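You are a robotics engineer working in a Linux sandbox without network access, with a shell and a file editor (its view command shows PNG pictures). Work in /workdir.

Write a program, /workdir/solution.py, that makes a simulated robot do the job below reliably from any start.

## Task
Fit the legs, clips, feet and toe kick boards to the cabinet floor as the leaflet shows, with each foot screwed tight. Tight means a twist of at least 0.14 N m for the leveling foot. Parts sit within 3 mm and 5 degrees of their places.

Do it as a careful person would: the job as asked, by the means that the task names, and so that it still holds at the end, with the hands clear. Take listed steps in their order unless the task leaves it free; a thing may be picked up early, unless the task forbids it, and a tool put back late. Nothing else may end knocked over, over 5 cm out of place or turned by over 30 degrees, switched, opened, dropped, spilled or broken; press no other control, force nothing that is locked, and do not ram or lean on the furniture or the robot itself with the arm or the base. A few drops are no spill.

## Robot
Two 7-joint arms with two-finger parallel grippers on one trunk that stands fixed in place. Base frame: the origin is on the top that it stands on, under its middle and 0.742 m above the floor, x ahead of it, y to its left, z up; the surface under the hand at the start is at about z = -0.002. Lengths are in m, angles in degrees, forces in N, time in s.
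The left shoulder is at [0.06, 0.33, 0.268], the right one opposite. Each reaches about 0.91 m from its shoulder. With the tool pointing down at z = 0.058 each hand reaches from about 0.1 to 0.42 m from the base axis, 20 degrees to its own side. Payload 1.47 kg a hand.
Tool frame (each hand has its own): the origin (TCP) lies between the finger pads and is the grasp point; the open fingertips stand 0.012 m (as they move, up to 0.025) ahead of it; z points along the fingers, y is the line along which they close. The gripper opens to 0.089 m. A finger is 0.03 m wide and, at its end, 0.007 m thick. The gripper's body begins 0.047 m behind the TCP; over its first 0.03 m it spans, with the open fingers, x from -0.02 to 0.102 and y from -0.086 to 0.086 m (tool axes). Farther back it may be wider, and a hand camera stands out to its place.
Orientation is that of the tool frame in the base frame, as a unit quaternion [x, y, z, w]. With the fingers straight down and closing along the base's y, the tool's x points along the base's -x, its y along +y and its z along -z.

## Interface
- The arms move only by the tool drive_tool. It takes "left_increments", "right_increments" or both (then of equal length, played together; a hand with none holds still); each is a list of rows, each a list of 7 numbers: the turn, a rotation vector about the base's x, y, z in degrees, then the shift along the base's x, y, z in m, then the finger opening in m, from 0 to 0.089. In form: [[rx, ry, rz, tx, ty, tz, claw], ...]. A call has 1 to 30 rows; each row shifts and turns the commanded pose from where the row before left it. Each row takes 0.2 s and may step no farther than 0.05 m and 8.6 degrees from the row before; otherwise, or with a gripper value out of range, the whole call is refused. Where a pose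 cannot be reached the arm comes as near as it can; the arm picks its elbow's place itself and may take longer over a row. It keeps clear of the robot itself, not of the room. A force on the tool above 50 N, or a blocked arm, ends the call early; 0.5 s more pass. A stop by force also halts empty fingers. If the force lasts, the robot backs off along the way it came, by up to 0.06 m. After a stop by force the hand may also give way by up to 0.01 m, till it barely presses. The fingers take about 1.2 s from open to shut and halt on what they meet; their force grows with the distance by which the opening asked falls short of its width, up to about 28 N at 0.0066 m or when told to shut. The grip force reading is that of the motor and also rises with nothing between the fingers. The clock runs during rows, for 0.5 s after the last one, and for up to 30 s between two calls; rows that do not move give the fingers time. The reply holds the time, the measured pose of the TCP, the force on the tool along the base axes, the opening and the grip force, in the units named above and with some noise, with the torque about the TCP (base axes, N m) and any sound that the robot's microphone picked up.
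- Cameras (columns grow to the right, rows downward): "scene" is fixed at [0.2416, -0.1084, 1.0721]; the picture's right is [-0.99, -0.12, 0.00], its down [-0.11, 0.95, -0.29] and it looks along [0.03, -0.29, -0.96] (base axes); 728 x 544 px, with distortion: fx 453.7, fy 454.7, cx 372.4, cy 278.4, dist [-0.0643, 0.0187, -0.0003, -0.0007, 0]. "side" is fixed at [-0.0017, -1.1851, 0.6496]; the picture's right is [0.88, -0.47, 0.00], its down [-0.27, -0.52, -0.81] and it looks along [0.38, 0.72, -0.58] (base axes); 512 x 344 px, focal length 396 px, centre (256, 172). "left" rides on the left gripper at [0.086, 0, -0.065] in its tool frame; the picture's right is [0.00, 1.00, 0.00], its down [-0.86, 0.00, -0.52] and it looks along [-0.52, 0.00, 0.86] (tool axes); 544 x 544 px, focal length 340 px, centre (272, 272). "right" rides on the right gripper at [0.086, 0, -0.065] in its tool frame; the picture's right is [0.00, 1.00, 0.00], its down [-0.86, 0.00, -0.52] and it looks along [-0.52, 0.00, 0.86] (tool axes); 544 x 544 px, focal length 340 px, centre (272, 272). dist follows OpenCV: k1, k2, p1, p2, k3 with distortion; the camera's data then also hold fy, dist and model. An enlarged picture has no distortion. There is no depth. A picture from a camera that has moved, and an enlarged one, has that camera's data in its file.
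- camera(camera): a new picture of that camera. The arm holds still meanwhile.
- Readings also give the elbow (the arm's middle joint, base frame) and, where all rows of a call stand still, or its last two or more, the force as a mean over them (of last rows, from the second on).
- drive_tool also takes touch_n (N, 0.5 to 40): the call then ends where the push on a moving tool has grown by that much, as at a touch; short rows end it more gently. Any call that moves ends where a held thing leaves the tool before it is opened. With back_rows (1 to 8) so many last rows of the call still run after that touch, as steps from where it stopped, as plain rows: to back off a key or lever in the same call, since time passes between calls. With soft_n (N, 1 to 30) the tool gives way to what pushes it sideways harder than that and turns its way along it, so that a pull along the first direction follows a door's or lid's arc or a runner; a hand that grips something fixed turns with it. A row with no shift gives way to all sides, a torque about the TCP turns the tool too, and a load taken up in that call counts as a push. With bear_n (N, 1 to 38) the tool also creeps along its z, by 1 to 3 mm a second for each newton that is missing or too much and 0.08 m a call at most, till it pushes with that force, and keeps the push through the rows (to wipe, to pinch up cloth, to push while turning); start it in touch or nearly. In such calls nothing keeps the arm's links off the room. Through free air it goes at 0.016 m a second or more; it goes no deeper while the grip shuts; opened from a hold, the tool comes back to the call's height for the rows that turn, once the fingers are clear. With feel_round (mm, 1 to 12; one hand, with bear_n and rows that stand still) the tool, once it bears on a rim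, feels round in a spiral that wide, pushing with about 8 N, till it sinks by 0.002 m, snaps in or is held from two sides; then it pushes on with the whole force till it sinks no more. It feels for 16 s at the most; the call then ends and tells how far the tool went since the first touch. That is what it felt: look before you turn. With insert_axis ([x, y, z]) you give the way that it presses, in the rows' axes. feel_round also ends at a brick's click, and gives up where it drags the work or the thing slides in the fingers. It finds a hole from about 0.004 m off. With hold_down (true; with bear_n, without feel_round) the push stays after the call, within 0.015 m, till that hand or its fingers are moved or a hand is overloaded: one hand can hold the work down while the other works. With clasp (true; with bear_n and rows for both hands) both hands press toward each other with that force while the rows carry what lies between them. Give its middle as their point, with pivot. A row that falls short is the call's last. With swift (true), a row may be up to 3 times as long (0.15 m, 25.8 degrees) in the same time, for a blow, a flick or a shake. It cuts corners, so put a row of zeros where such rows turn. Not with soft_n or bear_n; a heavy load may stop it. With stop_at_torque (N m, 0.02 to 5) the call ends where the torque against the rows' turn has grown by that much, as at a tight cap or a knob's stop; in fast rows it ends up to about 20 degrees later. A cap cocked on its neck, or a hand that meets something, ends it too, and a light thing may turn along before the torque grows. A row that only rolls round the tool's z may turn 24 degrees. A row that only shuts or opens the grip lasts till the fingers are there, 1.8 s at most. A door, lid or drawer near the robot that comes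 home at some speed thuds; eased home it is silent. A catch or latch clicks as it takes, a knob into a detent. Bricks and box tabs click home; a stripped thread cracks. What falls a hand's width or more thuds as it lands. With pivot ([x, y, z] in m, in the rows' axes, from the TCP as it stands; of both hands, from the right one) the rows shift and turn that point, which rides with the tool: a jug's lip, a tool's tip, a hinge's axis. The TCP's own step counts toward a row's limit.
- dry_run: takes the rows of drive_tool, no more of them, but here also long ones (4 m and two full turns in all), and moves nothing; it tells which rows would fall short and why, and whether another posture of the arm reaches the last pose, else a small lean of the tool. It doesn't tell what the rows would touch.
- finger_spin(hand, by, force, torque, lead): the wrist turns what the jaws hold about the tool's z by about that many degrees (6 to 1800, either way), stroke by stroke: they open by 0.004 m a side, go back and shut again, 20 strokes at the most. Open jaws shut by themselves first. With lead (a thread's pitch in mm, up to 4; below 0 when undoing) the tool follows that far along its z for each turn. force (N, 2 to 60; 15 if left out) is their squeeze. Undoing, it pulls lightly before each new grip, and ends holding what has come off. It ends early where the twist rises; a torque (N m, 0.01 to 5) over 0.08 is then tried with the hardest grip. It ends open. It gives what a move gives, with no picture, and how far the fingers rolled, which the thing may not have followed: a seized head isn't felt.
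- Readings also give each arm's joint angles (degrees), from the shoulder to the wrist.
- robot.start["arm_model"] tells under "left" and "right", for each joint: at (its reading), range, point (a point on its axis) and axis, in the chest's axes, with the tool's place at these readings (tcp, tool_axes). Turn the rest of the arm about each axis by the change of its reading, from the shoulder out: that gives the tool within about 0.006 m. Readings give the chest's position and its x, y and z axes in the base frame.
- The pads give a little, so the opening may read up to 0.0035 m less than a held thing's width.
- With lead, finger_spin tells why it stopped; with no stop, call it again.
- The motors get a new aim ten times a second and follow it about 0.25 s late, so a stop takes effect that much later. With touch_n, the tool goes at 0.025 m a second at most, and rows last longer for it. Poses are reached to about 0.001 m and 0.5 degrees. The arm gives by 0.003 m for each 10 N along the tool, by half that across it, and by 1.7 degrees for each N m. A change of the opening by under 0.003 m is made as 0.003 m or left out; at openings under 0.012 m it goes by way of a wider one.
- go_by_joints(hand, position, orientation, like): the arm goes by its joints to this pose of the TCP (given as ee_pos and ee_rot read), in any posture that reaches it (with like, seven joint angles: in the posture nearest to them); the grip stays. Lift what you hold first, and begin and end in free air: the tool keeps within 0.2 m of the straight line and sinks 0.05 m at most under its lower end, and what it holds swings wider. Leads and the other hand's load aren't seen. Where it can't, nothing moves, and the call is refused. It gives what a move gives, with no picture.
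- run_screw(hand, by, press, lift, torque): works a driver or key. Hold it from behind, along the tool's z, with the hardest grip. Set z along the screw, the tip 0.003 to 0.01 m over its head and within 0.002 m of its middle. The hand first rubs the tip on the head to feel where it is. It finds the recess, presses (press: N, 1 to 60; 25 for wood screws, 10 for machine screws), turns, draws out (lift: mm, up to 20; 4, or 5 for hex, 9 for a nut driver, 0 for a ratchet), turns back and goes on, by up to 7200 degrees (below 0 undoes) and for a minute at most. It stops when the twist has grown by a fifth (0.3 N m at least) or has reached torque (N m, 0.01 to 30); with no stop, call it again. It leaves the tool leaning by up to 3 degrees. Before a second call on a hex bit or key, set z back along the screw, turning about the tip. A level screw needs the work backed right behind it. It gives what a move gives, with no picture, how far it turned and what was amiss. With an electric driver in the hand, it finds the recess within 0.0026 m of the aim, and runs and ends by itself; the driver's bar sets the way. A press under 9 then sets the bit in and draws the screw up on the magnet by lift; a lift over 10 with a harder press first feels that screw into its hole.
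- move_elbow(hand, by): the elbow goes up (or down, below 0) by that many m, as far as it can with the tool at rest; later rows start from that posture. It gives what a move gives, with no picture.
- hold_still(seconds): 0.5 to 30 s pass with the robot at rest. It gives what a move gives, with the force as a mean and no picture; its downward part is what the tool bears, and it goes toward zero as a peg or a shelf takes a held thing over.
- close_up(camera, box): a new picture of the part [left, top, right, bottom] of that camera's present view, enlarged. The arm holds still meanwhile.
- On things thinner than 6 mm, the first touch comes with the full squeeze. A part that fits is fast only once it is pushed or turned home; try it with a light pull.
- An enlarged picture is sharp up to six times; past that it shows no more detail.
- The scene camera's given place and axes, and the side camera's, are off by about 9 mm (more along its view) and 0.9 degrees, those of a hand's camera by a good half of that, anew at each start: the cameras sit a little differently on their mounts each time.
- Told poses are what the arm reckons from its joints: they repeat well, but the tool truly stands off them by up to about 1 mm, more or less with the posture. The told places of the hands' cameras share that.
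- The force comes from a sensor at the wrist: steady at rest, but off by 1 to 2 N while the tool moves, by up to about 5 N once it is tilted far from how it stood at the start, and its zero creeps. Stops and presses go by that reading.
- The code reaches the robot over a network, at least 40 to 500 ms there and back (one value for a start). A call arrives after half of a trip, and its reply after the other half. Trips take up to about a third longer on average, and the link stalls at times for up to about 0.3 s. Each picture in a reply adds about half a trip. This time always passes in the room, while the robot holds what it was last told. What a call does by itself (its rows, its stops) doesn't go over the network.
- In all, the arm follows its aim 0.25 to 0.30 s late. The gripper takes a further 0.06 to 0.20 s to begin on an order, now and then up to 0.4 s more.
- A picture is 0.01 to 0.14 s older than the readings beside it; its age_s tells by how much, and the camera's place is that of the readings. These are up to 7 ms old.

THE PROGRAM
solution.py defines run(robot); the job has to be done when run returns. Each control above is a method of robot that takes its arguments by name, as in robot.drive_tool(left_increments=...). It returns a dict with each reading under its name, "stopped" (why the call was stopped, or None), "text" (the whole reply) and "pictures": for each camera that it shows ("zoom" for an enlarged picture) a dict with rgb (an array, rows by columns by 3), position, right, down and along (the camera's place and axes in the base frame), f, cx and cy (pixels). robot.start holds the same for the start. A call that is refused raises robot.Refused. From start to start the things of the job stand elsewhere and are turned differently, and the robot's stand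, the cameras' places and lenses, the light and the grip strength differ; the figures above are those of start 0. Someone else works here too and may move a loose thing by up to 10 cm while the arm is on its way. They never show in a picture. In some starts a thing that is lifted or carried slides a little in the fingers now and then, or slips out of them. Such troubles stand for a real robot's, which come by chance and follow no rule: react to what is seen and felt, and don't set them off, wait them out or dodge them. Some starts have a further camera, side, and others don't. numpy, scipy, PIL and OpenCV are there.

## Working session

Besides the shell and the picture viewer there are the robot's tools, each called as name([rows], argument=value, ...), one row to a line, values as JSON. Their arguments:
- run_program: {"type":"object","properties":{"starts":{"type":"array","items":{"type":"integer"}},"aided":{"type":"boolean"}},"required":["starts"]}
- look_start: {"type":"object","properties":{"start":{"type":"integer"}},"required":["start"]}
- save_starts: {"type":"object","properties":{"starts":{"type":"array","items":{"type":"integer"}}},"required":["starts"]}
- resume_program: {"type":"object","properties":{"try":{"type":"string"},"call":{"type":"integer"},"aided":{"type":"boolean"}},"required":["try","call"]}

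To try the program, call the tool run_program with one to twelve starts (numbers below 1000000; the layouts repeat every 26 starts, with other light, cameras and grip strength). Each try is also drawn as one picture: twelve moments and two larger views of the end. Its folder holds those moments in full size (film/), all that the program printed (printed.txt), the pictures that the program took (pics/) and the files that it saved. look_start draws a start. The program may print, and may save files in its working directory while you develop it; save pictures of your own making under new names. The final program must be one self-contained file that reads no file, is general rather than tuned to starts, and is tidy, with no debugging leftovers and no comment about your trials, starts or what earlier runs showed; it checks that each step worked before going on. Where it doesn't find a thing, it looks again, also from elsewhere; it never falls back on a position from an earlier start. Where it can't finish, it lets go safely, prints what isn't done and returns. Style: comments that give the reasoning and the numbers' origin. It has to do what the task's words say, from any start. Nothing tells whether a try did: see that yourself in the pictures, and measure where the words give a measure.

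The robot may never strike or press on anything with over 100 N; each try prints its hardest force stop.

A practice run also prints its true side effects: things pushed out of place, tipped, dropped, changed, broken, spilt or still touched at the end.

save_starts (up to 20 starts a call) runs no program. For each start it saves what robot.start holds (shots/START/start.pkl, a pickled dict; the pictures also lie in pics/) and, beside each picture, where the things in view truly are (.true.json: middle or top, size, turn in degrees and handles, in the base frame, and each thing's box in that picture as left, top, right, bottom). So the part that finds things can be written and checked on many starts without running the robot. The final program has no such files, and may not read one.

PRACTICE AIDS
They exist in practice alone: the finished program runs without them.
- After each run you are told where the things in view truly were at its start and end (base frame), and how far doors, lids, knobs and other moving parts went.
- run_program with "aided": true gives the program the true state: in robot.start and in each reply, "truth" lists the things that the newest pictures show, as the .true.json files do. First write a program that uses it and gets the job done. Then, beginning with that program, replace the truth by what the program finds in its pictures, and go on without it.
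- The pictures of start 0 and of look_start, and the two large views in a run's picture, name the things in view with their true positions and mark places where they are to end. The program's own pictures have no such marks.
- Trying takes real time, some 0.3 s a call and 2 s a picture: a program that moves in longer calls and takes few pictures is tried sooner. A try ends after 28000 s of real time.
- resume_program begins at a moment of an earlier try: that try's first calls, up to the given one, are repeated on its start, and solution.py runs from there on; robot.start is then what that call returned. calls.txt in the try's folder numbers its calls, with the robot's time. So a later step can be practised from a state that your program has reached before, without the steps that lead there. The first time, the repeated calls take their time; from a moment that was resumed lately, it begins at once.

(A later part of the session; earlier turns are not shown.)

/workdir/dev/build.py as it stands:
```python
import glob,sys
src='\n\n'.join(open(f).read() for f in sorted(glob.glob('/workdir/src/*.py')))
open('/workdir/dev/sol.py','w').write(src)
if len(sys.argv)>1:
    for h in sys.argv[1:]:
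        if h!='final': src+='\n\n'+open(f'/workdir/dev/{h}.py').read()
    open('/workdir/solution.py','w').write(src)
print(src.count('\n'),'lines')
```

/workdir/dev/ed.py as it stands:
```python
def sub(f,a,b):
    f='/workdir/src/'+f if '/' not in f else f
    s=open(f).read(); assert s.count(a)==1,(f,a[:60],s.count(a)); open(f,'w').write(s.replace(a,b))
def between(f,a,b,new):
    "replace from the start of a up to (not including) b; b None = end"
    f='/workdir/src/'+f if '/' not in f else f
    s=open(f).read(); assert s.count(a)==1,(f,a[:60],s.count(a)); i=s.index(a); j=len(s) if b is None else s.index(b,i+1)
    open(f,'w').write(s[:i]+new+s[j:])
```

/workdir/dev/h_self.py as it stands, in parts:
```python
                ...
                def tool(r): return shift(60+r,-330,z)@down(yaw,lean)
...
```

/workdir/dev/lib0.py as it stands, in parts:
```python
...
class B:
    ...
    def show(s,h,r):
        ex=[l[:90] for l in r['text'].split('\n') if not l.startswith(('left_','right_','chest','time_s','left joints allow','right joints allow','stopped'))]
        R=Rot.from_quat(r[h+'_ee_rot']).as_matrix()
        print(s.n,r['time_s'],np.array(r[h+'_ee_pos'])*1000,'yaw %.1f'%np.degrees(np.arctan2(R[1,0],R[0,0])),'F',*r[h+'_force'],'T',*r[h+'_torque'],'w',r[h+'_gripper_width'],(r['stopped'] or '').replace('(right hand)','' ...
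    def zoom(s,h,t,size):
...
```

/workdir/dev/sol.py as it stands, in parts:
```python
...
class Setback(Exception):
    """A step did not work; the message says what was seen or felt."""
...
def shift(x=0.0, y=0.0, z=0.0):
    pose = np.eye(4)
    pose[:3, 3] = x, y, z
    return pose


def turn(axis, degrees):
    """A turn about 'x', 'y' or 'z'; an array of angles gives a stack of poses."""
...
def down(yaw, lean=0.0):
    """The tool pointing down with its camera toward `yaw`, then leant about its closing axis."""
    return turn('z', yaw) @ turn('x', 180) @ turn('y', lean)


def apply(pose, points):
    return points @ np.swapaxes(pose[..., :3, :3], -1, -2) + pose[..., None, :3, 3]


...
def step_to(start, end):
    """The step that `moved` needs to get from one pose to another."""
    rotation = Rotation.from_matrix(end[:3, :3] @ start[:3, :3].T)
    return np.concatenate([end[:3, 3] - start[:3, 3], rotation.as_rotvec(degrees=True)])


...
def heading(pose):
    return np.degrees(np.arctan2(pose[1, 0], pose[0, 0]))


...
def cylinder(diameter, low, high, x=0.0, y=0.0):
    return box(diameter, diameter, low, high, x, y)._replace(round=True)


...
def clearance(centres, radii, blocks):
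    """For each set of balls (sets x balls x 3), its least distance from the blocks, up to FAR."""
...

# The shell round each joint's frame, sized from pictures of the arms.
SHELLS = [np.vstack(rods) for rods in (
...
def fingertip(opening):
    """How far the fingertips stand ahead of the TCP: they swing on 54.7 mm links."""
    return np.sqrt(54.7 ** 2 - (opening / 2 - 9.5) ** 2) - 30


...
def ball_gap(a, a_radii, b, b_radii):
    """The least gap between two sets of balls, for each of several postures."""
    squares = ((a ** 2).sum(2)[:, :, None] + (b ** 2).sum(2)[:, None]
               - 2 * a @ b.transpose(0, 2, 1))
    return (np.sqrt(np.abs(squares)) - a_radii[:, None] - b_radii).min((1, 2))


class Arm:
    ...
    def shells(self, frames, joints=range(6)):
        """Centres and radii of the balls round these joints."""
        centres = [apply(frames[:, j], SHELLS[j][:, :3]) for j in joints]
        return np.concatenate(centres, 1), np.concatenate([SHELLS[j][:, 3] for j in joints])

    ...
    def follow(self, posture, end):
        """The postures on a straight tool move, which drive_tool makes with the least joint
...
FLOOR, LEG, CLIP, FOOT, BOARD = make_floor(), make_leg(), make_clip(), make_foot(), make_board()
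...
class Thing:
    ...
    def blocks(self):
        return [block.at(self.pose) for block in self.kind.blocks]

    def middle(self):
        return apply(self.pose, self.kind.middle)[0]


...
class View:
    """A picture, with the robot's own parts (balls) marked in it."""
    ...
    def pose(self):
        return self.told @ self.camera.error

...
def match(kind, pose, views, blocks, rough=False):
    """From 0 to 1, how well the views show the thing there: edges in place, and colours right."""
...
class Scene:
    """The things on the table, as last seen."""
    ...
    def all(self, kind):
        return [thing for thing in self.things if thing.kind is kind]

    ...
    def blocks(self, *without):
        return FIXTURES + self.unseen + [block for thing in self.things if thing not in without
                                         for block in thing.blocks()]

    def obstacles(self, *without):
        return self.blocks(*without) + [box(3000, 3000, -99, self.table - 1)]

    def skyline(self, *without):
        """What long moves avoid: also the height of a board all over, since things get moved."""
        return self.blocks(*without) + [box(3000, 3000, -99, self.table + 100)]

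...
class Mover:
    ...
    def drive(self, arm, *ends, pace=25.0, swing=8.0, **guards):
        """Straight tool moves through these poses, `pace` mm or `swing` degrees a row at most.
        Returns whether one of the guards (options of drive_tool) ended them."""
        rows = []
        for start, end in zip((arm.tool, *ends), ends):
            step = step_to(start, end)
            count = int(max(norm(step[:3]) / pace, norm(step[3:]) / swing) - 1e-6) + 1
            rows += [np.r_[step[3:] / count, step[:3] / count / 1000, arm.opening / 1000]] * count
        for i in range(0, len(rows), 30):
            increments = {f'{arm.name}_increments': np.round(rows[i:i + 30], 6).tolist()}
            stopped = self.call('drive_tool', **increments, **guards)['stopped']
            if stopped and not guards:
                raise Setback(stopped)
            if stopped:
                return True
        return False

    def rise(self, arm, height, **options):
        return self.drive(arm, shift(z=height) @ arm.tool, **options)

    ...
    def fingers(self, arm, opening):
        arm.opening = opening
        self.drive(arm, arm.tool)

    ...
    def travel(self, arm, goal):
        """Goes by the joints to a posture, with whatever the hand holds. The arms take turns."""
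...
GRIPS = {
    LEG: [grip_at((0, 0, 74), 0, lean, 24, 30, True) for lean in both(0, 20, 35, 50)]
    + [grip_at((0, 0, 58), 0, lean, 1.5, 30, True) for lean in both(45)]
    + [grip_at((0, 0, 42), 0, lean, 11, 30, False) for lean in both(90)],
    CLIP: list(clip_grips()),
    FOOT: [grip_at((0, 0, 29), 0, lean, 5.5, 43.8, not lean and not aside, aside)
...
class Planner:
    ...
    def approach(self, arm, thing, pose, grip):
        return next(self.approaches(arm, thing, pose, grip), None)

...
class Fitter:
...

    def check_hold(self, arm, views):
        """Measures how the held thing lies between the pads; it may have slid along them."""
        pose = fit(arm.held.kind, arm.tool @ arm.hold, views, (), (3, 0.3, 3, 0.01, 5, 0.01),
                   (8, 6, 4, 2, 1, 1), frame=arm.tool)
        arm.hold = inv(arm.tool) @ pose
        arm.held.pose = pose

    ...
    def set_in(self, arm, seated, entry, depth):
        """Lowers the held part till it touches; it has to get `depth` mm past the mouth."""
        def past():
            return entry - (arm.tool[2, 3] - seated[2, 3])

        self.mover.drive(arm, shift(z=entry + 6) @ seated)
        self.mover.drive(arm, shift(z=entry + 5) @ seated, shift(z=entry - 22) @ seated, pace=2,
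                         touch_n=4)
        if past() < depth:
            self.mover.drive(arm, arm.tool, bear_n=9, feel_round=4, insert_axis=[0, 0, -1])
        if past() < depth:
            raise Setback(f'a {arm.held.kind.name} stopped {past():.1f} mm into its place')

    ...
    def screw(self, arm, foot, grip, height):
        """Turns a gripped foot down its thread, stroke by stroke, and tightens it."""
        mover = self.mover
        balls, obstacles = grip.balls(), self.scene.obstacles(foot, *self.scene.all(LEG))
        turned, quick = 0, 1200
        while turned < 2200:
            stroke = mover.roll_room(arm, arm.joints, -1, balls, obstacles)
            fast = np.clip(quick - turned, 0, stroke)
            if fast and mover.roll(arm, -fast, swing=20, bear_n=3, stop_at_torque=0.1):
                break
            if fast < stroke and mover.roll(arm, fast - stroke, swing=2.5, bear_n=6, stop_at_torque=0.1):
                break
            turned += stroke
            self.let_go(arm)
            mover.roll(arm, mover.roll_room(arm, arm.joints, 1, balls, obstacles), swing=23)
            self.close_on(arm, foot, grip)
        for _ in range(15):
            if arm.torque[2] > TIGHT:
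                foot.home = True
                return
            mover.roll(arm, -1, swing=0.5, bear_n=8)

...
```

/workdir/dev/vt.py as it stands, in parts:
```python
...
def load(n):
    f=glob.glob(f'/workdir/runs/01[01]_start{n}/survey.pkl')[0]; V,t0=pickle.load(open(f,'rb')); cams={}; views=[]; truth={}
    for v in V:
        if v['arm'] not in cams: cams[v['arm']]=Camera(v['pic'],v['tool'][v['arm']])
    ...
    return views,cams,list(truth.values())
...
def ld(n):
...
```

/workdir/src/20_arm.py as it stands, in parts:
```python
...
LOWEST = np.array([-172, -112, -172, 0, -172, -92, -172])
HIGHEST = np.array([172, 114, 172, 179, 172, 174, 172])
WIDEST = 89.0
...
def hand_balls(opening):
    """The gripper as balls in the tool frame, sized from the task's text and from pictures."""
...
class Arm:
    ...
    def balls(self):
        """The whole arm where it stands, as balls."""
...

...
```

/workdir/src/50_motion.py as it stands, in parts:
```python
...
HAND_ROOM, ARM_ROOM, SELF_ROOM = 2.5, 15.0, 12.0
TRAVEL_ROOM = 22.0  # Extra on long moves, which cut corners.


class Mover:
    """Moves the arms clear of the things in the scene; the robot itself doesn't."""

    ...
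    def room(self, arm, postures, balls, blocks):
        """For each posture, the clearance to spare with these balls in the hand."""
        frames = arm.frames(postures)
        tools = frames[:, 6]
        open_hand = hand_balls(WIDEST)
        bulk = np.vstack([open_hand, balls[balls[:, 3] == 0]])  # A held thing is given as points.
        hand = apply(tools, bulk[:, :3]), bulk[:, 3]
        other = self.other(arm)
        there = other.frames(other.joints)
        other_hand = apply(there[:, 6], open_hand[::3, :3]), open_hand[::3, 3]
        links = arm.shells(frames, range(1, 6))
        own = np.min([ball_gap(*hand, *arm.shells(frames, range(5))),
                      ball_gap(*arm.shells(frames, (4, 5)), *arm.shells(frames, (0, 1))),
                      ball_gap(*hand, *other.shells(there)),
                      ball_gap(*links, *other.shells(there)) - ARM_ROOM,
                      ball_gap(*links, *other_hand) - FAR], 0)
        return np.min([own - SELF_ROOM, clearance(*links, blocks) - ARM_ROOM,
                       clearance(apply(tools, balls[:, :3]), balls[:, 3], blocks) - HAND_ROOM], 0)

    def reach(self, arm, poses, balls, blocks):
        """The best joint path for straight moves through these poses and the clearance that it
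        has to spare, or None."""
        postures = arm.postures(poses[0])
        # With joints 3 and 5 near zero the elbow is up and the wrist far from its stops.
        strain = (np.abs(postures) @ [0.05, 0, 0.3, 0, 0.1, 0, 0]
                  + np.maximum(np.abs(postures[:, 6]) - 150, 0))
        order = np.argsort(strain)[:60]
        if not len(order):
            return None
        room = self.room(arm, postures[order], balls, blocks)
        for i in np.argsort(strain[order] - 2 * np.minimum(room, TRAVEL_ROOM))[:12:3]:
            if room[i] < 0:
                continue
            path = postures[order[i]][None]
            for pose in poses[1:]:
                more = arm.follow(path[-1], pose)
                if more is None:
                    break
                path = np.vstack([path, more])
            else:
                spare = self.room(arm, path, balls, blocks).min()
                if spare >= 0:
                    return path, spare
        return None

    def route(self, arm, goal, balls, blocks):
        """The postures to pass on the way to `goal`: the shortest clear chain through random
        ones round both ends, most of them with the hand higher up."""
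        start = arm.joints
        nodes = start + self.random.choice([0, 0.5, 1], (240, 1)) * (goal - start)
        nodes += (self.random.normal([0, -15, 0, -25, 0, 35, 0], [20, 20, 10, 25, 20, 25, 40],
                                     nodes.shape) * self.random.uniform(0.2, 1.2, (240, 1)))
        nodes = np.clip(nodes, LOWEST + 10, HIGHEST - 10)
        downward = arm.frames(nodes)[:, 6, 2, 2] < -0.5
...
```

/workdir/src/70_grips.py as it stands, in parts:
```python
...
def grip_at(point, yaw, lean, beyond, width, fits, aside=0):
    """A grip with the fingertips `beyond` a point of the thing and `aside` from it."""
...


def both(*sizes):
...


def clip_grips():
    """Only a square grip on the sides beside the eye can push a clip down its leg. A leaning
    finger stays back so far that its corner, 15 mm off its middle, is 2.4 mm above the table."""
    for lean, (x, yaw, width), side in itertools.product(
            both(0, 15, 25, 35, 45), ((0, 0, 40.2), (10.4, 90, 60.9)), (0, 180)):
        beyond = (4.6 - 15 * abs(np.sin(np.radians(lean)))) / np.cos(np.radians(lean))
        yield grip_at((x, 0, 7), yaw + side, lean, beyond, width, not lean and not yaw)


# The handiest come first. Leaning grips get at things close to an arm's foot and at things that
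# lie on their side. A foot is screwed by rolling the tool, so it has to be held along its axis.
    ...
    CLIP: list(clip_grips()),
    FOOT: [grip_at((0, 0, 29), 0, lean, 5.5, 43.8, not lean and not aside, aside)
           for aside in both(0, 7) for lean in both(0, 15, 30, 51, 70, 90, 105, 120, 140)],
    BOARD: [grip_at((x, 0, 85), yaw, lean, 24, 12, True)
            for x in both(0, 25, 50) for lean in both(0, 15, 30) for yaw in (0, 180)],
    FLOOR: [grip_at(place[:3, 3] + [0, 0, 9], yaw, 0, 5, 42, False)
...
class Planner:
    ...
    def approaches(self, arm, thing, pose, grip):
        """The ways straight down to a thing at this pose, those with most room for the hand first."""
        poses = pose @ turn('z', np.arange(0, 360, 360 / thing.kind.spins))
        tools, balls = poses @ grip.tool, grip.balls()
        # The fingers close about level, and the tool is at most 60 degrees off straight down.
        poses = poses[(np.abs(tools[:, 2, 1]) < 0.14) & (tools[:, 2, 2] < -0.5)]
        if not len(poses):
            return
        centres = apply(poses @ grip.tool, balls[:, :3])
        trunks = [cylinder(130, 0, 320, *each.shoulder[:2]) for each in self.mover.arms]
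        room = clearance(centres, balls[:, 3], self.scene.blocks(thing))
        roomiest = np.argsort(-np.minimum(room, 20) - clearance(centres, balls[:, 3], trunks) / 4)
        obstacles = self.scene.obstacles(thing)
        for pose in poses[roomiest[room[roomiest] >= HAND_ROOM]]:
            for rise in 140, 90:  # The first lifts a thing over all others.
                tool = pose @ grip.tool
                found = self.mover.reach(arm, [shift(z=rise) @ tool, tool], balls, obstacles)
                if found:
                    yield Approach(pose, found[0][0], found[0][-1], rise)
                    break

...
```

```bash
cd /workdir && PYTHONPATH=dev python3 - <<'E'
from ed import *
sub('50_motion.py','''TRAVEL_ROOM = 22.0  # Extra on long moves, which cut corners.
''','''TRAVEL_ROOM = 22.0  # Extra on long moves, which cut corners.
# The arms' columns as the robot reckons them, sized from where dry_run refuses to go.
COLUMNS = [cylinder(width, 0, height, 60, y) for y in (-330, 330)
           for width, height in ((152, 100), (128, 160), (116, 300))]
''')
sub('50_motion.py','''        own = np.min([ball_gap(*hand, *arm.shells(frames, range(5))),
                      ball_gap(*arm.shells(frames, (4, 5)), *arm.shells(frames, (0, 1))),
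''','''        wrist, shoulder = arm.shells(frames, (4, 5)), arm.shells(frames, (0, 1))
        own = np.min([clearance(*hand, COLUMNS),
                      ball_gap(*hand, *arm.shells(frames, range(1, 5))),
                      ball_gap(*wrist, *shoulder) - SELF_ROOM,
''')
between('50_motion.py','    def reach(','    def route(','''    def reach(self, arm, poses, balls, blocks):
        """A joint path for a straight move from the first pose to the last, and the clearance that
        it has to spare; or None. It is worked out backward, since the end is the tight part."""
        postures = arm.postures(poses[-1])
        # With joints 3 and 5 near zero the elbow is up and the wrist far from its stops.
        strain = (np.abs(postures) @ [0.05, 0, 0.3, 0, 0.1, 0, 0]
                  + np.maximum(np.abs(postures[:, 6]) - 150, 0))
        for batch in np.array_split(np.argsort(strain), len(strain) // 50 + 1):
            room = self.room(arm, postures[batch], balls, blocks) if len(batch) else batch
            order = np.argsort(strain[batch] - 2 * np.minimum(room, TRAVEL_ROOM))
            for posture in postures[batch[order[room[order] >= 0]]][:20:4]:
                path = arm.follow(posture, poses[0])
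                spare = -1 if path is None else self.room(arm, path, balls, blocks).min()
                if spare >= 0:
                    return path[::-1], spare
        return None

''')
sub('70_grips.py','''        trunks = [cylinder(130, 0, 320, *each.shoulder[:2]) for each in self.mover.arms]
''','')
sub('70_grips.py','trunks) / 4','COLUMNS) / 4')
sub('70_grips.py','0, lean, 5.5, 43.8','0, lean, 4.5, 43.8')
E
python3 dev/build.py; export OMP_NUM_THREADS=1; python3 dev/t_plan.py 0 2 13 16 1 4 & python3 dev/t_plan.py 7 8 9 19 21 23; wait
```

```text
1615 lines
7 5s  |leg r0 l0 l0 r0 |clip r0 r0 r0 viar3[110.0, -100.0, 0] r0 |foot r0(320) r0(320) r0(210) viar8[86.0, -600.0, 51] r0(320) |board r0 r0
8 6s  |leg r7 r0 r0 r0 |clip r0 r0 r0 r0 |foot r0(320) r0(320) r0(320) r0(320) |board r0 r0
9 11s  |leg l0 l0 l0 l0 |clip r0 viar3[110.0, 100.0, 0] l0 viar2[110.0, 100.0, 0] l0 STUCK[[114.0, -218.0, 3.0]] |foot l0(320) r0(320) r0(320) viar45[110.0, -110.0, 51] l0(320) |board l0 r0
19 10s  slide[35. 20.] |leg r0 r0 r0 r7 |clip r0 r0 r0 viar2[170.0, 100.0, 0] r1 |foot r0(320) r0(170) r0(210) r0(320) |board r0 STUCK[[42.0, -462.0, 44.0]]
21 9s  slide[ 35. -20.] |leg r0 r0 r2 r0 |clip r0 r0 r0 STUCK[[385.0, -757.0, -2.0]] |foot r0(320) r0(10) viar3[360.0, -20.0, 0] r0(60) viar3[360.0, -20.0, 0] r0(240) |board r0 r0
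23 5s  slide[10.  3.] |leg r0 r0 r0 r0 |clip r0 r0 r1 r1 |foot r0(320) r0(290) viar4[360.0, 60.0, 0] r0(190) viar4[360.0, 60.0, 0] r0(320) |board r0 r0
0 4s  slide[10.  3.] |leg r0 r0 r0 r0 |clip r0 r0 r0 r0 |foot r0(320) r0(320) r0(320) r0(320) |board r0 r0
2 7s  |leg l0 l2 l0 r0 |clip r0 r0 r0 STUCK[[194.0, -341.0, 5.0]] |foot r0(320) r0(320) r0(170) viar10[266.0, -580.0, 51] r0(320) |board r0 r0
13 5s  |leg r0 r0 r0 r0 |clip r0 r0 r0 r0 |foot r0(320) r0(320) r0(210) viar11[340.0, 126.0, 51] l0(320) |board r0 r0
16 12s  |leg l0 l0 l7 l0 |clip r0 r0 r0 STUCK[[93.0, -423.0, -2.0]] |foot r0(320) r0(320) r0(320) viar2[320.0, -440.0, 0] r0(320) |board r20 l0
1 13s  slide[29. -8.] |leg r0 r0 r1 r2 |clip r0 r0 r0 STUCK[[493.0, -669.0, -2.0]] |foot r0(320) r0(10) r0(320) r0(150) |board r0 r0
4 9s  slide[20.  0.] |leg r0 r0 r0 r0 |clip r0 r0 r0 r0 |foot r0(320) r0(320) r0(190) viar2[100.0, -640.0, 0] r0(320) |board r0 r0
```

```bash
cd /workdir && PYTHONPATH=dev python3 - <<'E'
from ed import *
sub('20_arm.py','172, 179, 172','172, 180, 172')
sub('50_motion.py','''                  + np.maximum(np.abs(postures[:, 6]) - 150, 0))''','''                  + np.maximum(np.abs(postures[:, [3, 6]]) - [172, 150], 0) @ [3, 1])''')
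E
python3 dev/build.py; cat > /tmp/b.py <<'E'
import sys; sys.path.insert(0,'/workdir/dev')
from vt import *
class Rb: start=pickle.load(open('/workdir/shots/0/start.pkl','rb'))
for n,kind,c in ((16,CLIP,(93,-423)),(9,CLIP,(114,-218)),(2,CLIP,(194,-341)),(19,BOARD,(42,-462))):
    views,S,truth=ld(n); M=Mover(Rb,S); P=Planner(M,S,None)
    for a in M.arms: a.joints=a.parked
    t=min(S.all(kind),key=lambda t:norm(t.middle()[:2]-c)); line=''
    for i,g in enumerate(GRIPS[kind]):
        T=t.pose@g.tool; B=g.balls(); H=hand_balls(89)
        a=clearance(apply(T,B[:,:3])[None],B[:,3],S.obstacles(t))[0]-HAND_ROOM; b=clearance(apply(T,H[:,:3])[None],H[:,3],COLUMNS)[0]-SELF_ROOM
        if b>-12: line+=' %d:%.1f,%.0f%s'%(i,a,b,''.join(x.name[0] for x in M.arms if P.approach(x,t,t.pose,g)))
    print(n,line)
E
python3 /tmp/b.py
```

```text
1615 lines
16  10:1.2,-12 18:1.6,3r 26:1.8,7r 31:1.8,9r 34:-7.9,13
9  1:-14.3,-1 6:1.2,-8 9:-15.7,14 11:1.2,-8 12:-20.6,2 14:1.6,-4 17:-10.4,18 19:1.6,-4 20:-22.1,21 22:1.8,-1 25:-18.2,24 27:1.8,-1 28:-30.9,30 30:1.8,5 33:-30.9,30 35:-7.9,5
2  2:-17.6,-8 10:-25.6,23 15:-23.9,-7 18:-25.5,39 21:1.8,-12 23:-30.0,18 24:1.8,-12 26:-30.0,44 29:1.8,-8 31:-32.1,45 32:-5.7,-8 34:-32.1,48
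19  37:13.0,-12 38:13.0,-12 40:57.5,-12 41:57.5,-12 42:56.7,-5 45:56.7,-5 46:56.0,-4 49:56.0,-4
```

```bash
cd /workdir && PYTHONPATH=dev python3 - <<'E'
from ed import *
between('70_grips.py','    for lean, (x, yaw, width), side in','# The handiest','''    for aside, lean, (x, yaw, width), side in itertools.product(
            both(0, 10, 18), both(0, 15, 25, 35, 45), ((0, 0, 40.2), (10.4, 90, 60.9)), (0, 180)):
        beyond = (4.6 - 15 * abs(np.sin(np.radians(lean)))) / np.cos(np.radians(lean))
        # Gripped over its length, the pad has to cover the eye's tip well.
        if not yaw or abs(aside - 0.35 * lean) < 11:
            yield grip_at(apply(shift(x, 0, 7) @ turn('z', yaw + side), np.array([aside, 0, 0]))[0],
                          yaw + side, lean, beyond, width, not (lean or yaw or aside))


''')
sub('70_grips.py','both(0, 25, 50)','both(0, 25, 50, 75, 100)')
E
python3 dev/build.py; python3 - <<'E'
import sys; sys.path.insert(0,'/workdir/dev')
from vt import *
# overlap of the pad with the clip's contact line / face, in tool coordinates
for i,g in enumerate(GRIPS[CLIP]):
    if g.width>50 and i%2==0:
        P=apply(inv(g.tool),np.array([[40.8,0,z] for z in np.arange(.5,14)])); print(i,int(((abs(P[:,0])<15)&(P[:,2]<fingertip(g.width))).sum()),end='; ')
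print()
for i,g in enumerate(GRIPS[CLIP]):
    if g.width<50 and i%2==0:
        P=apply(inv(g.tool),np.array([[x,20,z] for z in np.arange(.5,14) for x in np.arange(-19.5,20)])); print(i,int(((abs(P[:,0])<15)&(P[:,2]<fingertip(g.width))).sum()),end='; ')
E
```

```text
1618 lines
2 12; 6 8; 10 8; 14 5; 18 5; 30 12; 34 10; 40 10; 46 8; 52 5; 58 12; 64 10; 70 10; 76 8; 82 5; 92 4; 98 7; 104 10; 118 4; 124 7; 130 10; 
0 360; 4 239; 8 239; 12 175; 16 175; 20 135; 22 135; 24 96; 26 96; 28 300; 32 220; 36 174; 38 175; 42 97; 44 142; 48 46; 50 132; 54 10; 56 300; 60 174; 62 220; 66 97; 68 175; 72 46; 74 142; 78 10; 80 132; 84 204; 86 171; 88 99; 90 159; 94 36; 96 142; 100 4; 102 132; 106 0; 108 204; 110 99; 112 171; 114 36; 116 159; 120 4; 122 142; 126 0; 128 132; 
```

```bash
cd /workdir && PYTHONPATH=dev python3 - <<'E'
from ed import *
sub('70_grips.py','''        # Gripped over its length, the pad has to cover the eye's tip well.
        if not yaw or abs(aside - 0.35 * lean) < 11:''','''        # The pad's low corner has to lie well on the side face, or on the tip of the eye.
        if abs(aside - 0.35 * lean) < (11 if yaw else 19):''')
E
python3 dev/build.py; export OMP_NUM_THREADS=1; python3 dev/t_plan.py 2 16 1 & python3 dev/t_plan.py 9 19 21; wait; python3 /tmp/b.py
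```

```text
1618 lines
2 9s  |leg l0 l2 l0 r0 |clip r0 r0 r0 STUCK[[194.0, -341.0, 5.0]] |foot r0(320) r0(320) r0(170) viar10[266.0, -580.0, 51] r0(320) |board r0 r0
16 13s  |leg l0 l0 l7 l0 |clip r0 r0 r0 STUCK[[93.0, -423.0, -2.0]] |foot r0(320) r0(320) r0(320) viar2[320.0, -440.0, 0] r0(320) |board r20 l0
1 14s  slide[29. -8.] |leg r0 r0 r1 r2 |clip r0 r0 r0 STUCK[[493.0, -669.0, -2.0]] |foot r0(320) r0(140) r0(320) r0(240) |board r0 r0
9 21s  |leg l0 l0 l0 l0 |clip r0 viar3[110.0, 100.0, 0] l0 viar2[110.0, 100.0, 0] l0 STUCK[[114.0, -218.0, 3.0]] |foot l0(320) r0(320) r0(320) viar45[110.0, -110.0, 51] l0(320) |board l0 r0
19 12s  slide[35. 20.] |leg r0 r0 r0 r7 |clip r0 r0 r0 viar2[170.0, 100.0, 0] r1 |foot r0(320) r0(230) r0(210) r0(320) |board r0 STUCK[[42.0, -462.0, 44.0]]
21 9s  slide[ 35. -20.] |leg r0 r0 r2 r0 |clip r0 r0 r0 STUCK[[385.0, -757.0, -2.0]] |foot r0(320) r0(140) viar3[360.0, -20.0, 0] r0(60) viar3[360.0, -20.0, 0] r0(280) |board r0 r0
16  10:1.2,-12 18:1.6,3r 51:1.8,-1 66:1.6,-7 70:1.8,-2 74:-7.9,4 91:1.8,-9 102:1.8,-10 106:-7.9,-4
9  1:-14.3,-1 6:1.2,-8 9:-15.7,14 11:1.2,-8 12:-20.6,2 14:1.6,-4 17:-10.4,18 19:1.6,-4 20:-22.1,21 23:-18.2,24 24:-30.9,30 27:-30.9,30 29:-13.4,5 31:0.4,-10 37:-11.5,24 38:-12.9,-4 43:-7.7,28 44:-26.2,14 46:1.8,-9 48:-21.9,20 50:1.8,-4 53:-14.4,-7 54:0.4,-12 56:-8.0,-7 59:-19.9,5 62:-21.1,9 65:-14.5,9 69:-24.8,14 71:1.8,-9 73:-21.9,20 75:-7.9,-4 77:-11.8,11 79:1.2,-11 80:-5.8,-9 84:-22.9,6 88:-23.4,12 90:1.8,-10 95:-23.2,-3 97:-17.9,1 101:-25.8,6 105:-20.0,12 107:-7.9,-10
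2  2:-17.6,-8 10:-25.6,23 15:-23.9,-7 18:-25.5,39 21:1.8,-12 22:1.8,-12 25:1.8,-8 26:-5.7,-8 30:-17.5,1 47:-30.1,8 49:1.8,-11 51:-32.3,35 60:-25.8,14 66:-25.6,29 70:-30.1,34 72:-5.7,-11 74:-32.3,40 87:-29.0,0 91:-32.4,27 98:-25.7,21 102:-29.0,26 106:-32.4,32
19  37:13.0,-12 38:13.0,-12 40:57.5,-12 41:57.5,-12 42:56.7,-5 45:56.7,-5 46:56.0,-4 49:56.0,-4 50:17.8,-4 51:17.8,-4 53:14.9,1r 54:14.9,1r 57:9.9,2r 58:9.9,2r 60:47.8,9r 61:47.8,9r 62:48.9,11r 63:49.0,-6 64:49.0,-6 65:48.9,11r 66:52.0,12r 69:52.0,12r 70:15.2,17r 71:15.2,17r 72:15.0,2r 73:17.2,18r 74:17.2,18r 75:15.0,2r 77:21.7,19r 78:21.7,19r 80:41.1,27r 81:41.1,29r 82:39.3,30r 83:42.1,15r 84:42.1,15r 85:39.3,30r 86:39.9,30r 87:39.8,0r 88:39.8,0 89:39.9,30r
```

```bash
cd /workdir && cat > dev/h_log.py <<'E'
# ---- dev logging hook
import pickle,time,traceback
_LOG=None; _ST=dict(t=0,n=0,truth={},views=[],F=None)
def _log(*a): print('%4d %6.1f'%(_ST['n'],_ST['t']),*a,file=_LOG,flush=True)
def _f(v,k=1): return ' '.join(('%%.%df'%k)%x for x in np.ravel(v))
def _p(T): return '[%s|%.1f t%.1f]'%(_f(T[:3,3]),heading(T),np.degrees(np.arccos(min(abs(T[2,2]),1))))
class _Robot:
    def __init__(s,r): s.r=r; s.start=r.start; s.Refused=r.Refused
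    def __getattr__(s,name):
        def f(**k):
            _ST['n']+=1
            try: rep=getattr(s.r,name)(**k)
            except s.Refused as e: _log('REFUSED',name,e); raise
            _ST['t']=rep.get('time_s',_ST['t']); h=k.get('hand') or next((x[:-11] for x in k if x.endswith('_increments')),None)
            if rep.get('truth') and rep.get('pictures'): _ST['truth']=rep['truth']
            if h and h+'_ee_pos' in rep:
                T=shift(*1000*np.array(rep[h+'_ee_pos'])); T[:3,:3]=Rotation.from_quat(rep[h+'_ee_rot']).as_matrix()
                rows=k.get(h+'_increments'); o={a:b for a,b in k.items() if a in('touch_n','bear_n','stop_at_torque','feel_round','soft_n')}
                _log('  ',h[0],'go' if rows is None else 'd%d(%s)'%(len(rows),_f(np.sum(rows,0)[2:6]*[1,1e3,1e3,1e3])),' '.join('%s%s'%(a[:2],b) for a,b in o.items()),_p(T),'F',_f(rep[h+'_force']),'T%.2f'%rep[h+'_torque'][2],'w%.1f'%(1000*rep[h+'_gripper_width']),(rep['stopped'] or '')[-45:],*[l for l in rep['text'].split('\n') if l.startswith('heard')])
            return rep
        return f
def _wrap(cls,name,show):
    g=getattr(cls,name)
    def f(s,*a,**k):
        before=show(s,None,*a) if show else _log('==',name,*[x.kind.name+_p(x.pose) if isinstance(x,Thing) else x.name if isinstance(x,(Arm,Kind)) else 'g%d'%[i for G in GRIPS.values() for i,q in enumerate(G) if q is x][0] if isinstance(x,Grip) else _p(x) if isinstance(x,np.ndarray) and x.shape==(4,4) else '' for x in a])
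        r=g(s,*a,**k)
        if show: show(s,(before,r),*a)
        return r
    setattr(cls,name,f)
def _true(t):
    c=[(1000*np.array(x['centre']),x) for x in _ST['truth'] if x['name'].split()[-1]==t.kind.name.split()[-1]]
    if not c: return ''
    c,x=min(c,key=lambda c:norm(c[0]-t.middle())); return 'true-est %s tilt %s'%(_f(c-t.middle()),x['tilt'])
def _confirm(s,r,t,views):
    if r is None: return t.pose
    _log('  confirm',t.kind.name,r[1],'m%.2f'%match(t.kind,t.pose,views,s.blocks(t)),'step',_f(step_to(r[0],t.pose)),_true(t))
def _hold(s,r,arm,views,*a):
    if r is None: return arm.hold
    n=inv(arm.grip.tool); m=shift(*arm.held.kind.middle)
    _log('  hold m%.2f'%match(arm.held.kind,arm.tool@arm.hold,views,()),'off nominal',_f(step_to(n@m,arm.hold@m)),_true(arm.held))
def _pic(s,r,arm,*a):
    if r is None: return
    v=r[1]; S=s.scene
    _ST['views'].append(dict(n=_ST['n'],arm=arm.name,pic={k:x for k,x in _ST['pic'].items() if k!='rgb'},png=cv2.imencode('.png',_ST['pic']['rgb'],[cv2.IMWRITE_PNG_COMPRESSION,1])[1],balls=np.float32(v.balls),tool=arm.tool,error=v.camera.error,table=S.table,truth=_ST['truth'],
        things=[(t.kind.name,t.pose,t.seat is not None) for t in S.things],held=S.things.index(arm.held) if arm.held else None,hold=arm.hold,grip=arm.grip and arm.grip.tool))
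_vi=View.__init__
def _vinit(s,p,*a): _ST['pic']=p; _vi(s,p,*a)
View.__init__=_vinit
def _survey(s,r):
    if r is None: return _log('== survey')
    _log('table %.2f'%s.scene.table,*[_f(step_to(np.eye(4),c.error),2)+';' for c in s.cameras.values()])
    for t in s.scene.things: _log('  ',t.kind.name,_p(t.pose))
_wrap(Scene,'confirm',_confirm); _wrap(Fitter,'check_hold',_hold); _wrap(Watcher,'picture',_pic); _wrap(Watcher,'survey',_survey)
for _n in 'pick fit_leg fit_clip fit_foot fit_board set_down make_room screw recover press finish inspect'.split():
    if hasattr(Fitter,_n): _wrap(Fitter,_n,None)
_si=Setback.__init__
def _sinit(s,m): _log('!! SETBACK',m); _si(s,m)
Setback.__init__=_sinit
_run=run
def run(robot):
    global _LOG
    _LOG=open('log.txt','w'); t=time.time(); c=time.process_time()
    try: _run(_Robot(robot))
    except Exception as e: _log(traceback.format_exc()); print('CRASH',repr(e)[:200])
    _log('end real %.0f cpu %.0f'%(time.time()-t,time.process_time()-c)); pickle.dump(_ST['views'],open('views.pkl','wb'))
E
cat > dev/h_open.py <<'E'
_r2=run
def run(robot):
    S=Scene(); m=Mover(robot,S); arm=m.arms[0]; m.rise(m.arms[1],60)
    m.travel(arm,m.reach(arm,[shift(330,-330,330)@down(90)],hand_balls(89),S.skyline())[0][0])
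    for w in (89,56,20,89):
        m.fingers(arm,w); lo,hi=80,200
        while hi-lo>2:
            r=(lo+hi)/2; s=step_to(arm.tool,shift(60+r,-330,180)@down(90))
            if 'every row is in reach' in robot.dry_run(right_increments=[[*map(float,s[3:]),*map(float,s[:3]/1000),w/1000]])['text']: hi=r
            else: lo=r
        print(w,hi)
    robot.start.update({k:v for k,v in robot.hold_still(seconds=.5).items() if k not in('pictures',)})
    for a in ('left','right'): robot.start['pictures'][a]=robot.camera(camera=a)['pictures'][a]
    _r2(robot)
E
python3 dev/build.py h_log h_open
```

```text
1701 lines
```

run_program(starts=[0,13,7,8], aided=true)

```text
start 0: the program ran to its end; ended at 188 s after 141 calls; force stops 0; side effects: none; picture: runs/013_start0/film.png
truly, at the start (base frame, m): cabinet floor middle [0.32, -0.337, 0.018], turned -90.0 degrees; cabinet leg middle [0.086, -0.201, 0.041], turned 29.0 degrees; toe kick clip middle [0.363, -0.825, 0.005], turned -104.0 degrees; cabinet leg middle [0.314, -0.07, 0.041], turned -90.0 degrees; toe kick clip middle [0.144, -0.527, 0.005], turned 143.0 degrees; cabinet leg middle [0.297, 0.017, 0.041], turned 16.0 degrees; toe kick clip middle [0.259, -0.791, 0.005], turned -30.0 degrees; cabinet leg middle [0.156, -0.091, 0.041], turned 37.0 degrees; toe kick clip middle [0.454, -0.785, 0.005], turned -35.0 degrees; toe kick board middle [0.328, -0.154, 0.048], turned -176.0 degrees; toe kick board middle [0.339, -0.53, 0.048], turned 3.0 degrees; leveling foot middle [0.197, -0.609, 0.02], turned -153.0 degrees; leveling foot middle [0.105, -0.663, 0.016], turned 11.0 degrees; leveling foot middle [0.233, -0.709, 0.016], turned -85.0 degrees; leveling foot middle [0.366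, -0.72, 0.016], turned -25.0 degrees; leaflet middle [0.588, -0.132, 0.131], turned 91.0 degrees
truly, at the end (base frame, m): cabinet floor middle [0.328, -0.335, 0.018], turned -89.0 degrees; cabinet leg middle [0.086, -0.201, 0.041], turned 29.0 degrees; toe kick clip middle [0.363, -0.825, 0.005], turned -104.0 degrees; cabinet leg middle [0.314, -0.07, 0.041], turned -90.0 degrees; toe kick clip middle [0.144, -0.527, 0.005], turned 143.0 degrees; cabinet leg middle [0.297, 0.017, 0.041], turned 16.0 degrees; toe kick clip middle [0.259, -0.791, 0.005], turned -30.0 degrees; cabinet leg middle [0.382, -0.424, 0.062], turned 1.0 degrees; toe kick clip middle [0.454, -0.785, 0.005], turned -35.0 degrees; toe kick board middle [0.328, -0.154, 0.048], turned -176.0 degrees; toe kick board middle [0.339, -0.53, 0.048], turned 3.0 degrees; leveling foot middle [0.197, -0.609, 0.02], turned -153.0 degrees; leveling foot middle [0.105, -0.663, 0.016], turned 11.0 degrees; leveling foot middle [0.233, -0.709, 0.016], turned -85.0 degrees; leveling foot middle [0.366, -0.72, 0.016], turned -25.0 degrees; board stand middle [0.339, -0.537, 0.007], turned 3.0 degrees
89 147.5
56 132.5
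20 121.25
89 147.5
CRASH Setback('the right arm has no clear way')

start 13: the program ran to its end; ended at 453 s after 302 calls; force stops 0; side effects: kick foot2 is still touched; picture: runs/013_start13/film.png
truly, at the start (base frame, m): cabinet floor middle [0.359, -0.171, 0.015], turned -84.0 degrees; cabinet leg middle [0.298, 0.096, 0.038], turned -12.0 degrees; toe kick clip middle [0.225, -0.676, 0.002], turned -22.0 degrees; cabinet leg middle [0.433, 0.06, 0.038], turned 44.0 degrees; toe kick clip middle [0.1, -0.568, 0.002], turned 86.0 degrees; cabinet leg middle [0.308, 0.157, 0.038], turned -43.0 degrees; toe kick clip middle [0.398, -0.569, 0.002], turned -87.0 degrees; cabinet leg middle [0.411, 0.119, 0.038], turned -126.0 degrees; toe kick clip middle [0.492, -0.585, 0.002], turned 15.0 degrees; toe kick board middle [0.093, 0.142, 0.04], turned -180.0 degrees; toe kick board middle [0.304, -0.388, 0.045], turned 8.0 degrees; leveling foot middle [0.493, -0.665, 0.013], turned -104.0 degrees; leveling foot middle [0.263, -0.45, 0.017], turned -169.0 degrees; leveling foot middle [0.291, -0.6, 0.013], turned 16.0 degrees; leveling foot middle [0.172, -0.499, 0.01], turned -5.0 degrees; board stand middle [0.326, -0.004, 0.004], turned 7.0 degrees
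truly, at the end (base frame, m): cabinet floor middle [0.359, -0.172, 0.015], turned -84.0 degrees; cabinet leg middle [0.402, -0.077, 0.059], turned 6.0 degrees; toe kick clip middle [0.428, -0.255, 0.104], turned 95.0 degrees; cabinet leg middle [0.317, -0.266, 0.059], turned 6.0 degrees; toe kick clip middle [0.318, -0.266, 0.102], turned -84.0 degrees; cabinet leg middle [0.422, -0.256, 0.059], turned 6.0 degrees; toe kick clip middle [0.285, -0.104, 0.041], turned -78.0 degrees; cabinet leg middle [0.2, -0.031, 0.01], turned -13.0 degrees; toe kick clip middle [0.413, -0.076, 0.041], turned 95.0 degrees; toe kick board middle [0.093, 0.142, 0.04], turned -180.0 degrees; toe kick board middle [0.304, -0.388, 0.045], turned 8.0 degrees; leveling foot middle [0.493, -0.665, 0.013], turned -104.0 degrees; leveling foot middle [0.263, -0.45, 0.017], turned -169.0 degrees; leveling foot middle [0.421, -0.256, 0.118], turned -160.0 degrees; leveling foot middle [0.172, -0.499, 0.01], turned -5.0 degrees; board stand middle [0.305, -0.395, 0.004], turned 8.0 degrees
89 147.5
56 132.5
20 121.25
89 147.5
CRASH Setback('a foot stopped 1.0 mm into its place')

start 7: the program ran to its end; ended at 499 s after 291 calls; force stops 1, the hardest at 50 N; side effects: none; picture: runs/013_start7/film.png
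truly, at the start (base frame, m): cabinet floor middle [0.335, -0.095, 0.01], turned -86.0 degrees; cabinet leg middle [0.16, -0.141, 0.033], turned -57.0 degrees; toe kick clip middle [0.341, -0.548, -0.003], turned -170.0 degrees; cabinet leg middle [0.336, 0.173, 0.033], turned 120.0 degrees; toe kick clip middle [0.214, -0.534, -0.003], turned -49.0 degrees; cabinet leg middle [0.339, 0.247, 0.033], turned 132.0 degrees; toe kick clip middle [0.408, -0.53, -0.003], turned 101.0 degrees; cabinet leg middle [0.151, 0.139, 0.033], turned -25.0 degrees; toe kick clip middle [0.481, -0.458, -0.003], turned -2.0 degrees; toe kick board middle [0.314, 0.1, 0.04], turned -176.0 degrees; toe kick board middle [0.301, -0.28, 0.04], turned 12.0 degrees; leveling foot middle [0.095, -0.52, 0.008], turned -91.0 degrees; leveling foot middle [0.416, -0.456, 0.008], turned 4.0 degrees; leveling foot middle [0.167, -0.412, 0.005], turned -34.0 degrees; leveling foot middle [0.421, -0.391, 0.013], turned -84.0 degrees; leaflet middle [0.559, 0.123, 0.123], turned 97.0 degrees
truly, at the end (base frame, m): cabinet floor middle [0.335, -0.095, 0.01], turned -86.0 degrees; cabinet leg middle [0.278, -0.009, 0.054], turned 4.0 degrees; toe kick clip middle [0.392, -0.001, 0.036], turned 95.0 degrees; cabinet leg middle [0.29, -0.189, 0.054], turned 94.0 degrees; toe kick clip middle [0.404, -0.18, 0.036], turned 94.0 degrees; cabinet leg middle [0.381, -0.002, 0.054], turned -176.0 degrees; toe kick clip middle [0.28, -0.189, 0.036], turned -86.0 degrees; cabinet leg middle [0.393, -0.181, 0.054], turned -86.0 degrees; toe kick clip middle [0.066, -0.183, -0.003], turned 99.0 degrees; toe kick board middle [0.314, 0.1, 0.04], turned -176.0 degrees; toe kick board middle [0.301, -0.28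, 0.04], turned 12.0 degrees; leveling foot middle [0.095, -0.52, 0.008], turned -91.0 degrees; leveling foot middle [0.416, -0.456, 0.008], turned 4.0 degrees; leveling foot middle [0.167, -0.412, 0.005], turned -34.0 degrees; leveling foot middle [0.421, -0.391, 0.013], turned -84.0 degrees; board stand middle [0.302, -0.287, -0.001], turned 12.0 degrees
89 147.5
56 130.625
20 121.25
89 147.5
CRASH Setback('a clip is not where it was')

start 8: the program ran to its end; ended at 242 s after 143 calls; force stops 0; side effects: kick leg1 is still touched; picture: runs/013_start8/film.png
truly, at the start (base frame, m): cabinet floor middle [0.358, -0.407, 0.019], turned -77.0 degrees; cabinet leg middle [0.125, -0.394, 0.042], turned -139.0 degrees; toe kick clip middle [0.139, -0.787, 0.006], turned 6.0 degrees; cabinet leg middle [0.107, -0.206, 0.042], turned -82.0 degrees; toe kick clip middle [0.379, -0.799, 0.006], turned 0.0 degrees; cabinet leg middle [0.347, -0.088, 0.042], turned 130.0 degrees; toe kick clip middle [0.235, -0.881, 0.006], turned -40.0 degrees; cabinet leg middle [0.17, -0.095, 0.042], turned -162.0 degrees; toe kick clip middle [0.456, -0.83, 0.006], turned -139.0 degrees; toe kick board middle [0.318, -0.229, 0.049], turned -178.0 degrees; toe kick board middle [0.38, -0.616, 0.049], turned 14.0 degrees; leveling foot middle [0.15, -0.624, 0.017], turned -169.0 degrees; leveling foot middle [0.191, -0.482, 0.017], turned -91.0 degrees; leveling foot middle [0.312, -0.792, 0.017], turned -161.0 degrees; leveling foot middle [0.502, -0.68, 0.022], turned -84.0 degrees; short black tile middle [0.287, 0.26, 0.004], turned -81.0 degrees
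truly, at the end (base frame, m): cabinet floor middle [0.358, -0.407, 0.019], turned -77.0 degrees; cabinet leg middle [0.429, -0.483, 0.063], turned -167.0 degrees; toe kick clip middle [0.139, -0.787, 0.006], turned 6.0 degrees; cabinet leg middle [0.134, -0.106, 0.24], turned -87.0 degrees; toe kick clip middle [0.379, -0.799, 0.006], turned 0.0 degrees; cabinet leg middle [0.347, -0.088, 0.042], turned 130.0 degrees; toe kick clip middle [0.235, -0.881, 0.006], turned -40.0 degrees; cabinet leg middle [0.17, -0.095, 0.042], turned -162.0 degrees; toe kick clip middle [0.456, -0.83, 0.006], turned -139.0 degrees; toe kick board middle [0.318, -0.229, 0.049], turned -178.0 degrees; toe kick board middle [0.38, -0.616, 0.049], turned 14.0 degrees; leveling foot middle [0.15, -0.624, 0.017], turned -169.0 degrees; leveling foot middle [0.191, -0.482, 0.017], turned -91.0 degrees; leveling foot middle [0.312, -0.792, 0.017], turned -161.0 degrees; leveling foot middle [0.502, -0.68, 0.022], turned -84.0 degrees; board stand middle [0.317, -0.222, 0.008], turned 2.0 degrees
89 147.5
56 130.625
20 121.25
89 147.5
CRASH Setback('go_by_joints was refused: it found no way there; nothing moved')
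```

```bash
cd /workdir
grep -n '==\|!!' runs/013_start13/log.txt | head -40; awk '/table/,0' runs/013_start13/log.txt | sed -n '1p;22,46p' | cut -c1-175
```

```text
2:   1   22.8 == survey
56:  75  127.3 == make_room
57:  75  127.3 == pick right leg[308.5 157.3 -4.4|45.9 t0.0] g0
65:  83  169.0 == fit_leg right [-90.0 -52.3 21.0|0.0 t0.0]
77:  94  183.9 == pick right leg[433.1 59.9 -4.4|43.2 t0.0] g0
85: 102  194.6 == fit_leg right [-90.0 52.3 21.0|0.0 t0.0]
97: 113  209.6 == pick right leg[298.2 95.7 -4.4|77.9 t0.0] g0
105: 121  222.4 == fit_leg right [90.0 -52.3 21.0|0.0 t0.0]
117: 132  236.7 == pick right leg[411.6 118.8 -4.4|54.2 t0.0] g0
125: 140  247.8 == fit_leg right [90.0 52.3 21.0|0.0 t0.0]
137: 151  261.7 == pick right clip[230.9 -666.9 -4.4|-111.6 t0.0] g0
145: 159  273.9 == fit_clip right [-90.0 -52.3 39.0|-90.0 t0.0]
162: 175  298.1 == pick right clip[90.9 -568.4 -4.4|-4.0 t0.0] g0
170: 183  309.3 == fit_clip right [-90.0 52.3 39.0|90.0 t0.0]
187: 199  333.0 == pick right clip[490.7 -575.5 -4.4|-74.5 t0.0] g0
195: 207  346.5 == fit_clip right [90.0 -52.3 39.0|-90.0 t0.0]
212: 223  373.0 == pick right clip[409.7 -569.1 -4.4|-177.3 t0.0] g0
220: 231  385.1 == fit_clip right [90.0 52.3 39.0|90.0 t0.0]
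238: 248  413.8 == pick right foot[292.4 -600.9 -4.8|0.0 t0.8] g0
246: 256  425.4 == fit_foot right [-90.0 -52.3 86.0|0.0 t0.0]
256: 265  452.8 !! SETBACK a foot stopped 1.0 mm into its place
  75  127.3 table -4.37 5.93 3.71 -2.25 -0.04 -0.45 -0.12; -4.76 -0.23 3.75 0.18 0.15 -0.93;
  75  127.3    foot [267.5 -469.2 17.5|-89.1 t90.0]
  75  127.3 == make_room
  75  127.3 == pick right leg[308.5 157.3 -4.4|45.9 t0.0] g0
  76  159.9    r go  [308.3 157.5 209.2|45.9 t0.1] F 0.1 -0.2 -0.2 T0.01 w88.4 
  78  161.0   confirm leg True m0.50 step -0.4 0.8 0.0 0.0 0.0 0.7 true-est -0.2 -1.1 -0.1 tilt 0
  79  162.6    r d4(0.7 -0.5 1.1 -95.3)  [308.1 158.4 114.7|46.4 t0.1] F 0.0 0.1 0.2 T0.01 w46.0 
  80  162.6   confirm leg True m0.47 step -0.0 -0.3 0.0 0.0 0.0 0.1 true-est -0.2 -0.8 -0.1 tilt 0
  81  165.4    r d10(0.3 0.1 -0.6 -44.6) to5 [307.9 157.8 70.3|46.9 t0.0] F -0.1 -0.1 0.2 T0.01 w46.0 
  82  166.8    r d1(0.0 0.0 0.0 0.0)  [307.9 157.7 70.3|46.9 t0.1] F 0.0 -0.4 0.3 T0.01 w30.0 
  83  169.0    r d8(0.0 0.0 0.0 140.0)  [308.3 157.0 209.3|46.9 t0.0] F -0.5 -0.3 -0.7 T0.00 w30.0 
  83  169.0 == fit_leg right [-90.0 -52.3 21.0|0.0 t0.0]
  84  171.8    r go  [420.2 -255.3 234.0|95.8 t0.1] F 0.0 -0.2 -0.4 T0.01 w30.0 
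  86  172.8   hold m0.10 off nominal 0.7 0.7 -0.3 -0.0 0.4 0.0 true-est -0.9 -0.6 -1.3 tilt 0
  86  172.8   confirm cabinet floor True m0.80 step 0.2 0.5 0.0 0.0 0.0 0.0 true-est -1.0 -0.4 -0.1 tilt 0
  87  174.6    r d5(0.1 0.2 -0.3 -103.1)  [420.2 -256.5 130.8|95.7 t0.4] F -0.1 -0.1 -0.2 T0.01 w30.0 
  89  174.6   hold m0.14 off nominal 0.9 0.6 -0.6 0.0 0.1 -0.0 true-est -1.8 -1.2 -1.5 tilt 0
  89  174.6   confirm cabinet floor True m0.81 step -0.0 -0.3 0.0 -0.0 -0.0 -0.0 true-est -1.0 -0.1 -0.1 tilt 0
  90  175.8    r d1(0.1 0.2 0.4 -16.3)  [420.7 -255.5 114.2|95.7 t0.4] F 0.2 -0.2 -0.4 T0.01 w30.0 
  91  179.4    r d15(0.1 -0.3 -0.6 -27.7) to4 [421.2 -255.9 91.4|95.7 t0.2] F -0.2 0.0 0.8 T0.00 w30.0  the row's line, as far along as the tool got
  92  180.9    r d4(0.1 -0.8 -0.2 -11.9) to20 [421.3 -255.9 91.4|95.9 t0.2] F -0.3 -0.6 0.8 T0.00 w30.0  the row's line, as far along as the tool got
  93  182.1    r d1(0.0 0.0 0.0 0.0)  [421.3 -255.9 91.3|95.9 t0.0] F -0.1 -0.3 0.0 T0.01 w46.0 
  94  183.9    r d6(0.0 0.0 0.0 140.0)  [420.1 -256.2 231.5|95.9 t0.2] F 0.2 -0.2 0.1 T0.00 w46.0 
  94  183.9 == pick right leg[433.1 59.9 -4.4|43.2 t0.0] g0
  95  185.5    r go  [432.0 61.7 209.7|133.2 t0.5] F -0.1 0.0 -0.2 T0.01 w46.0 
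  97  186.5   confirm leg True m0.48 step 0.1 0.8 0.0 -0.0 0.0 0.4 true-est -0.1 -0.7 -0.1 tilt 0
```

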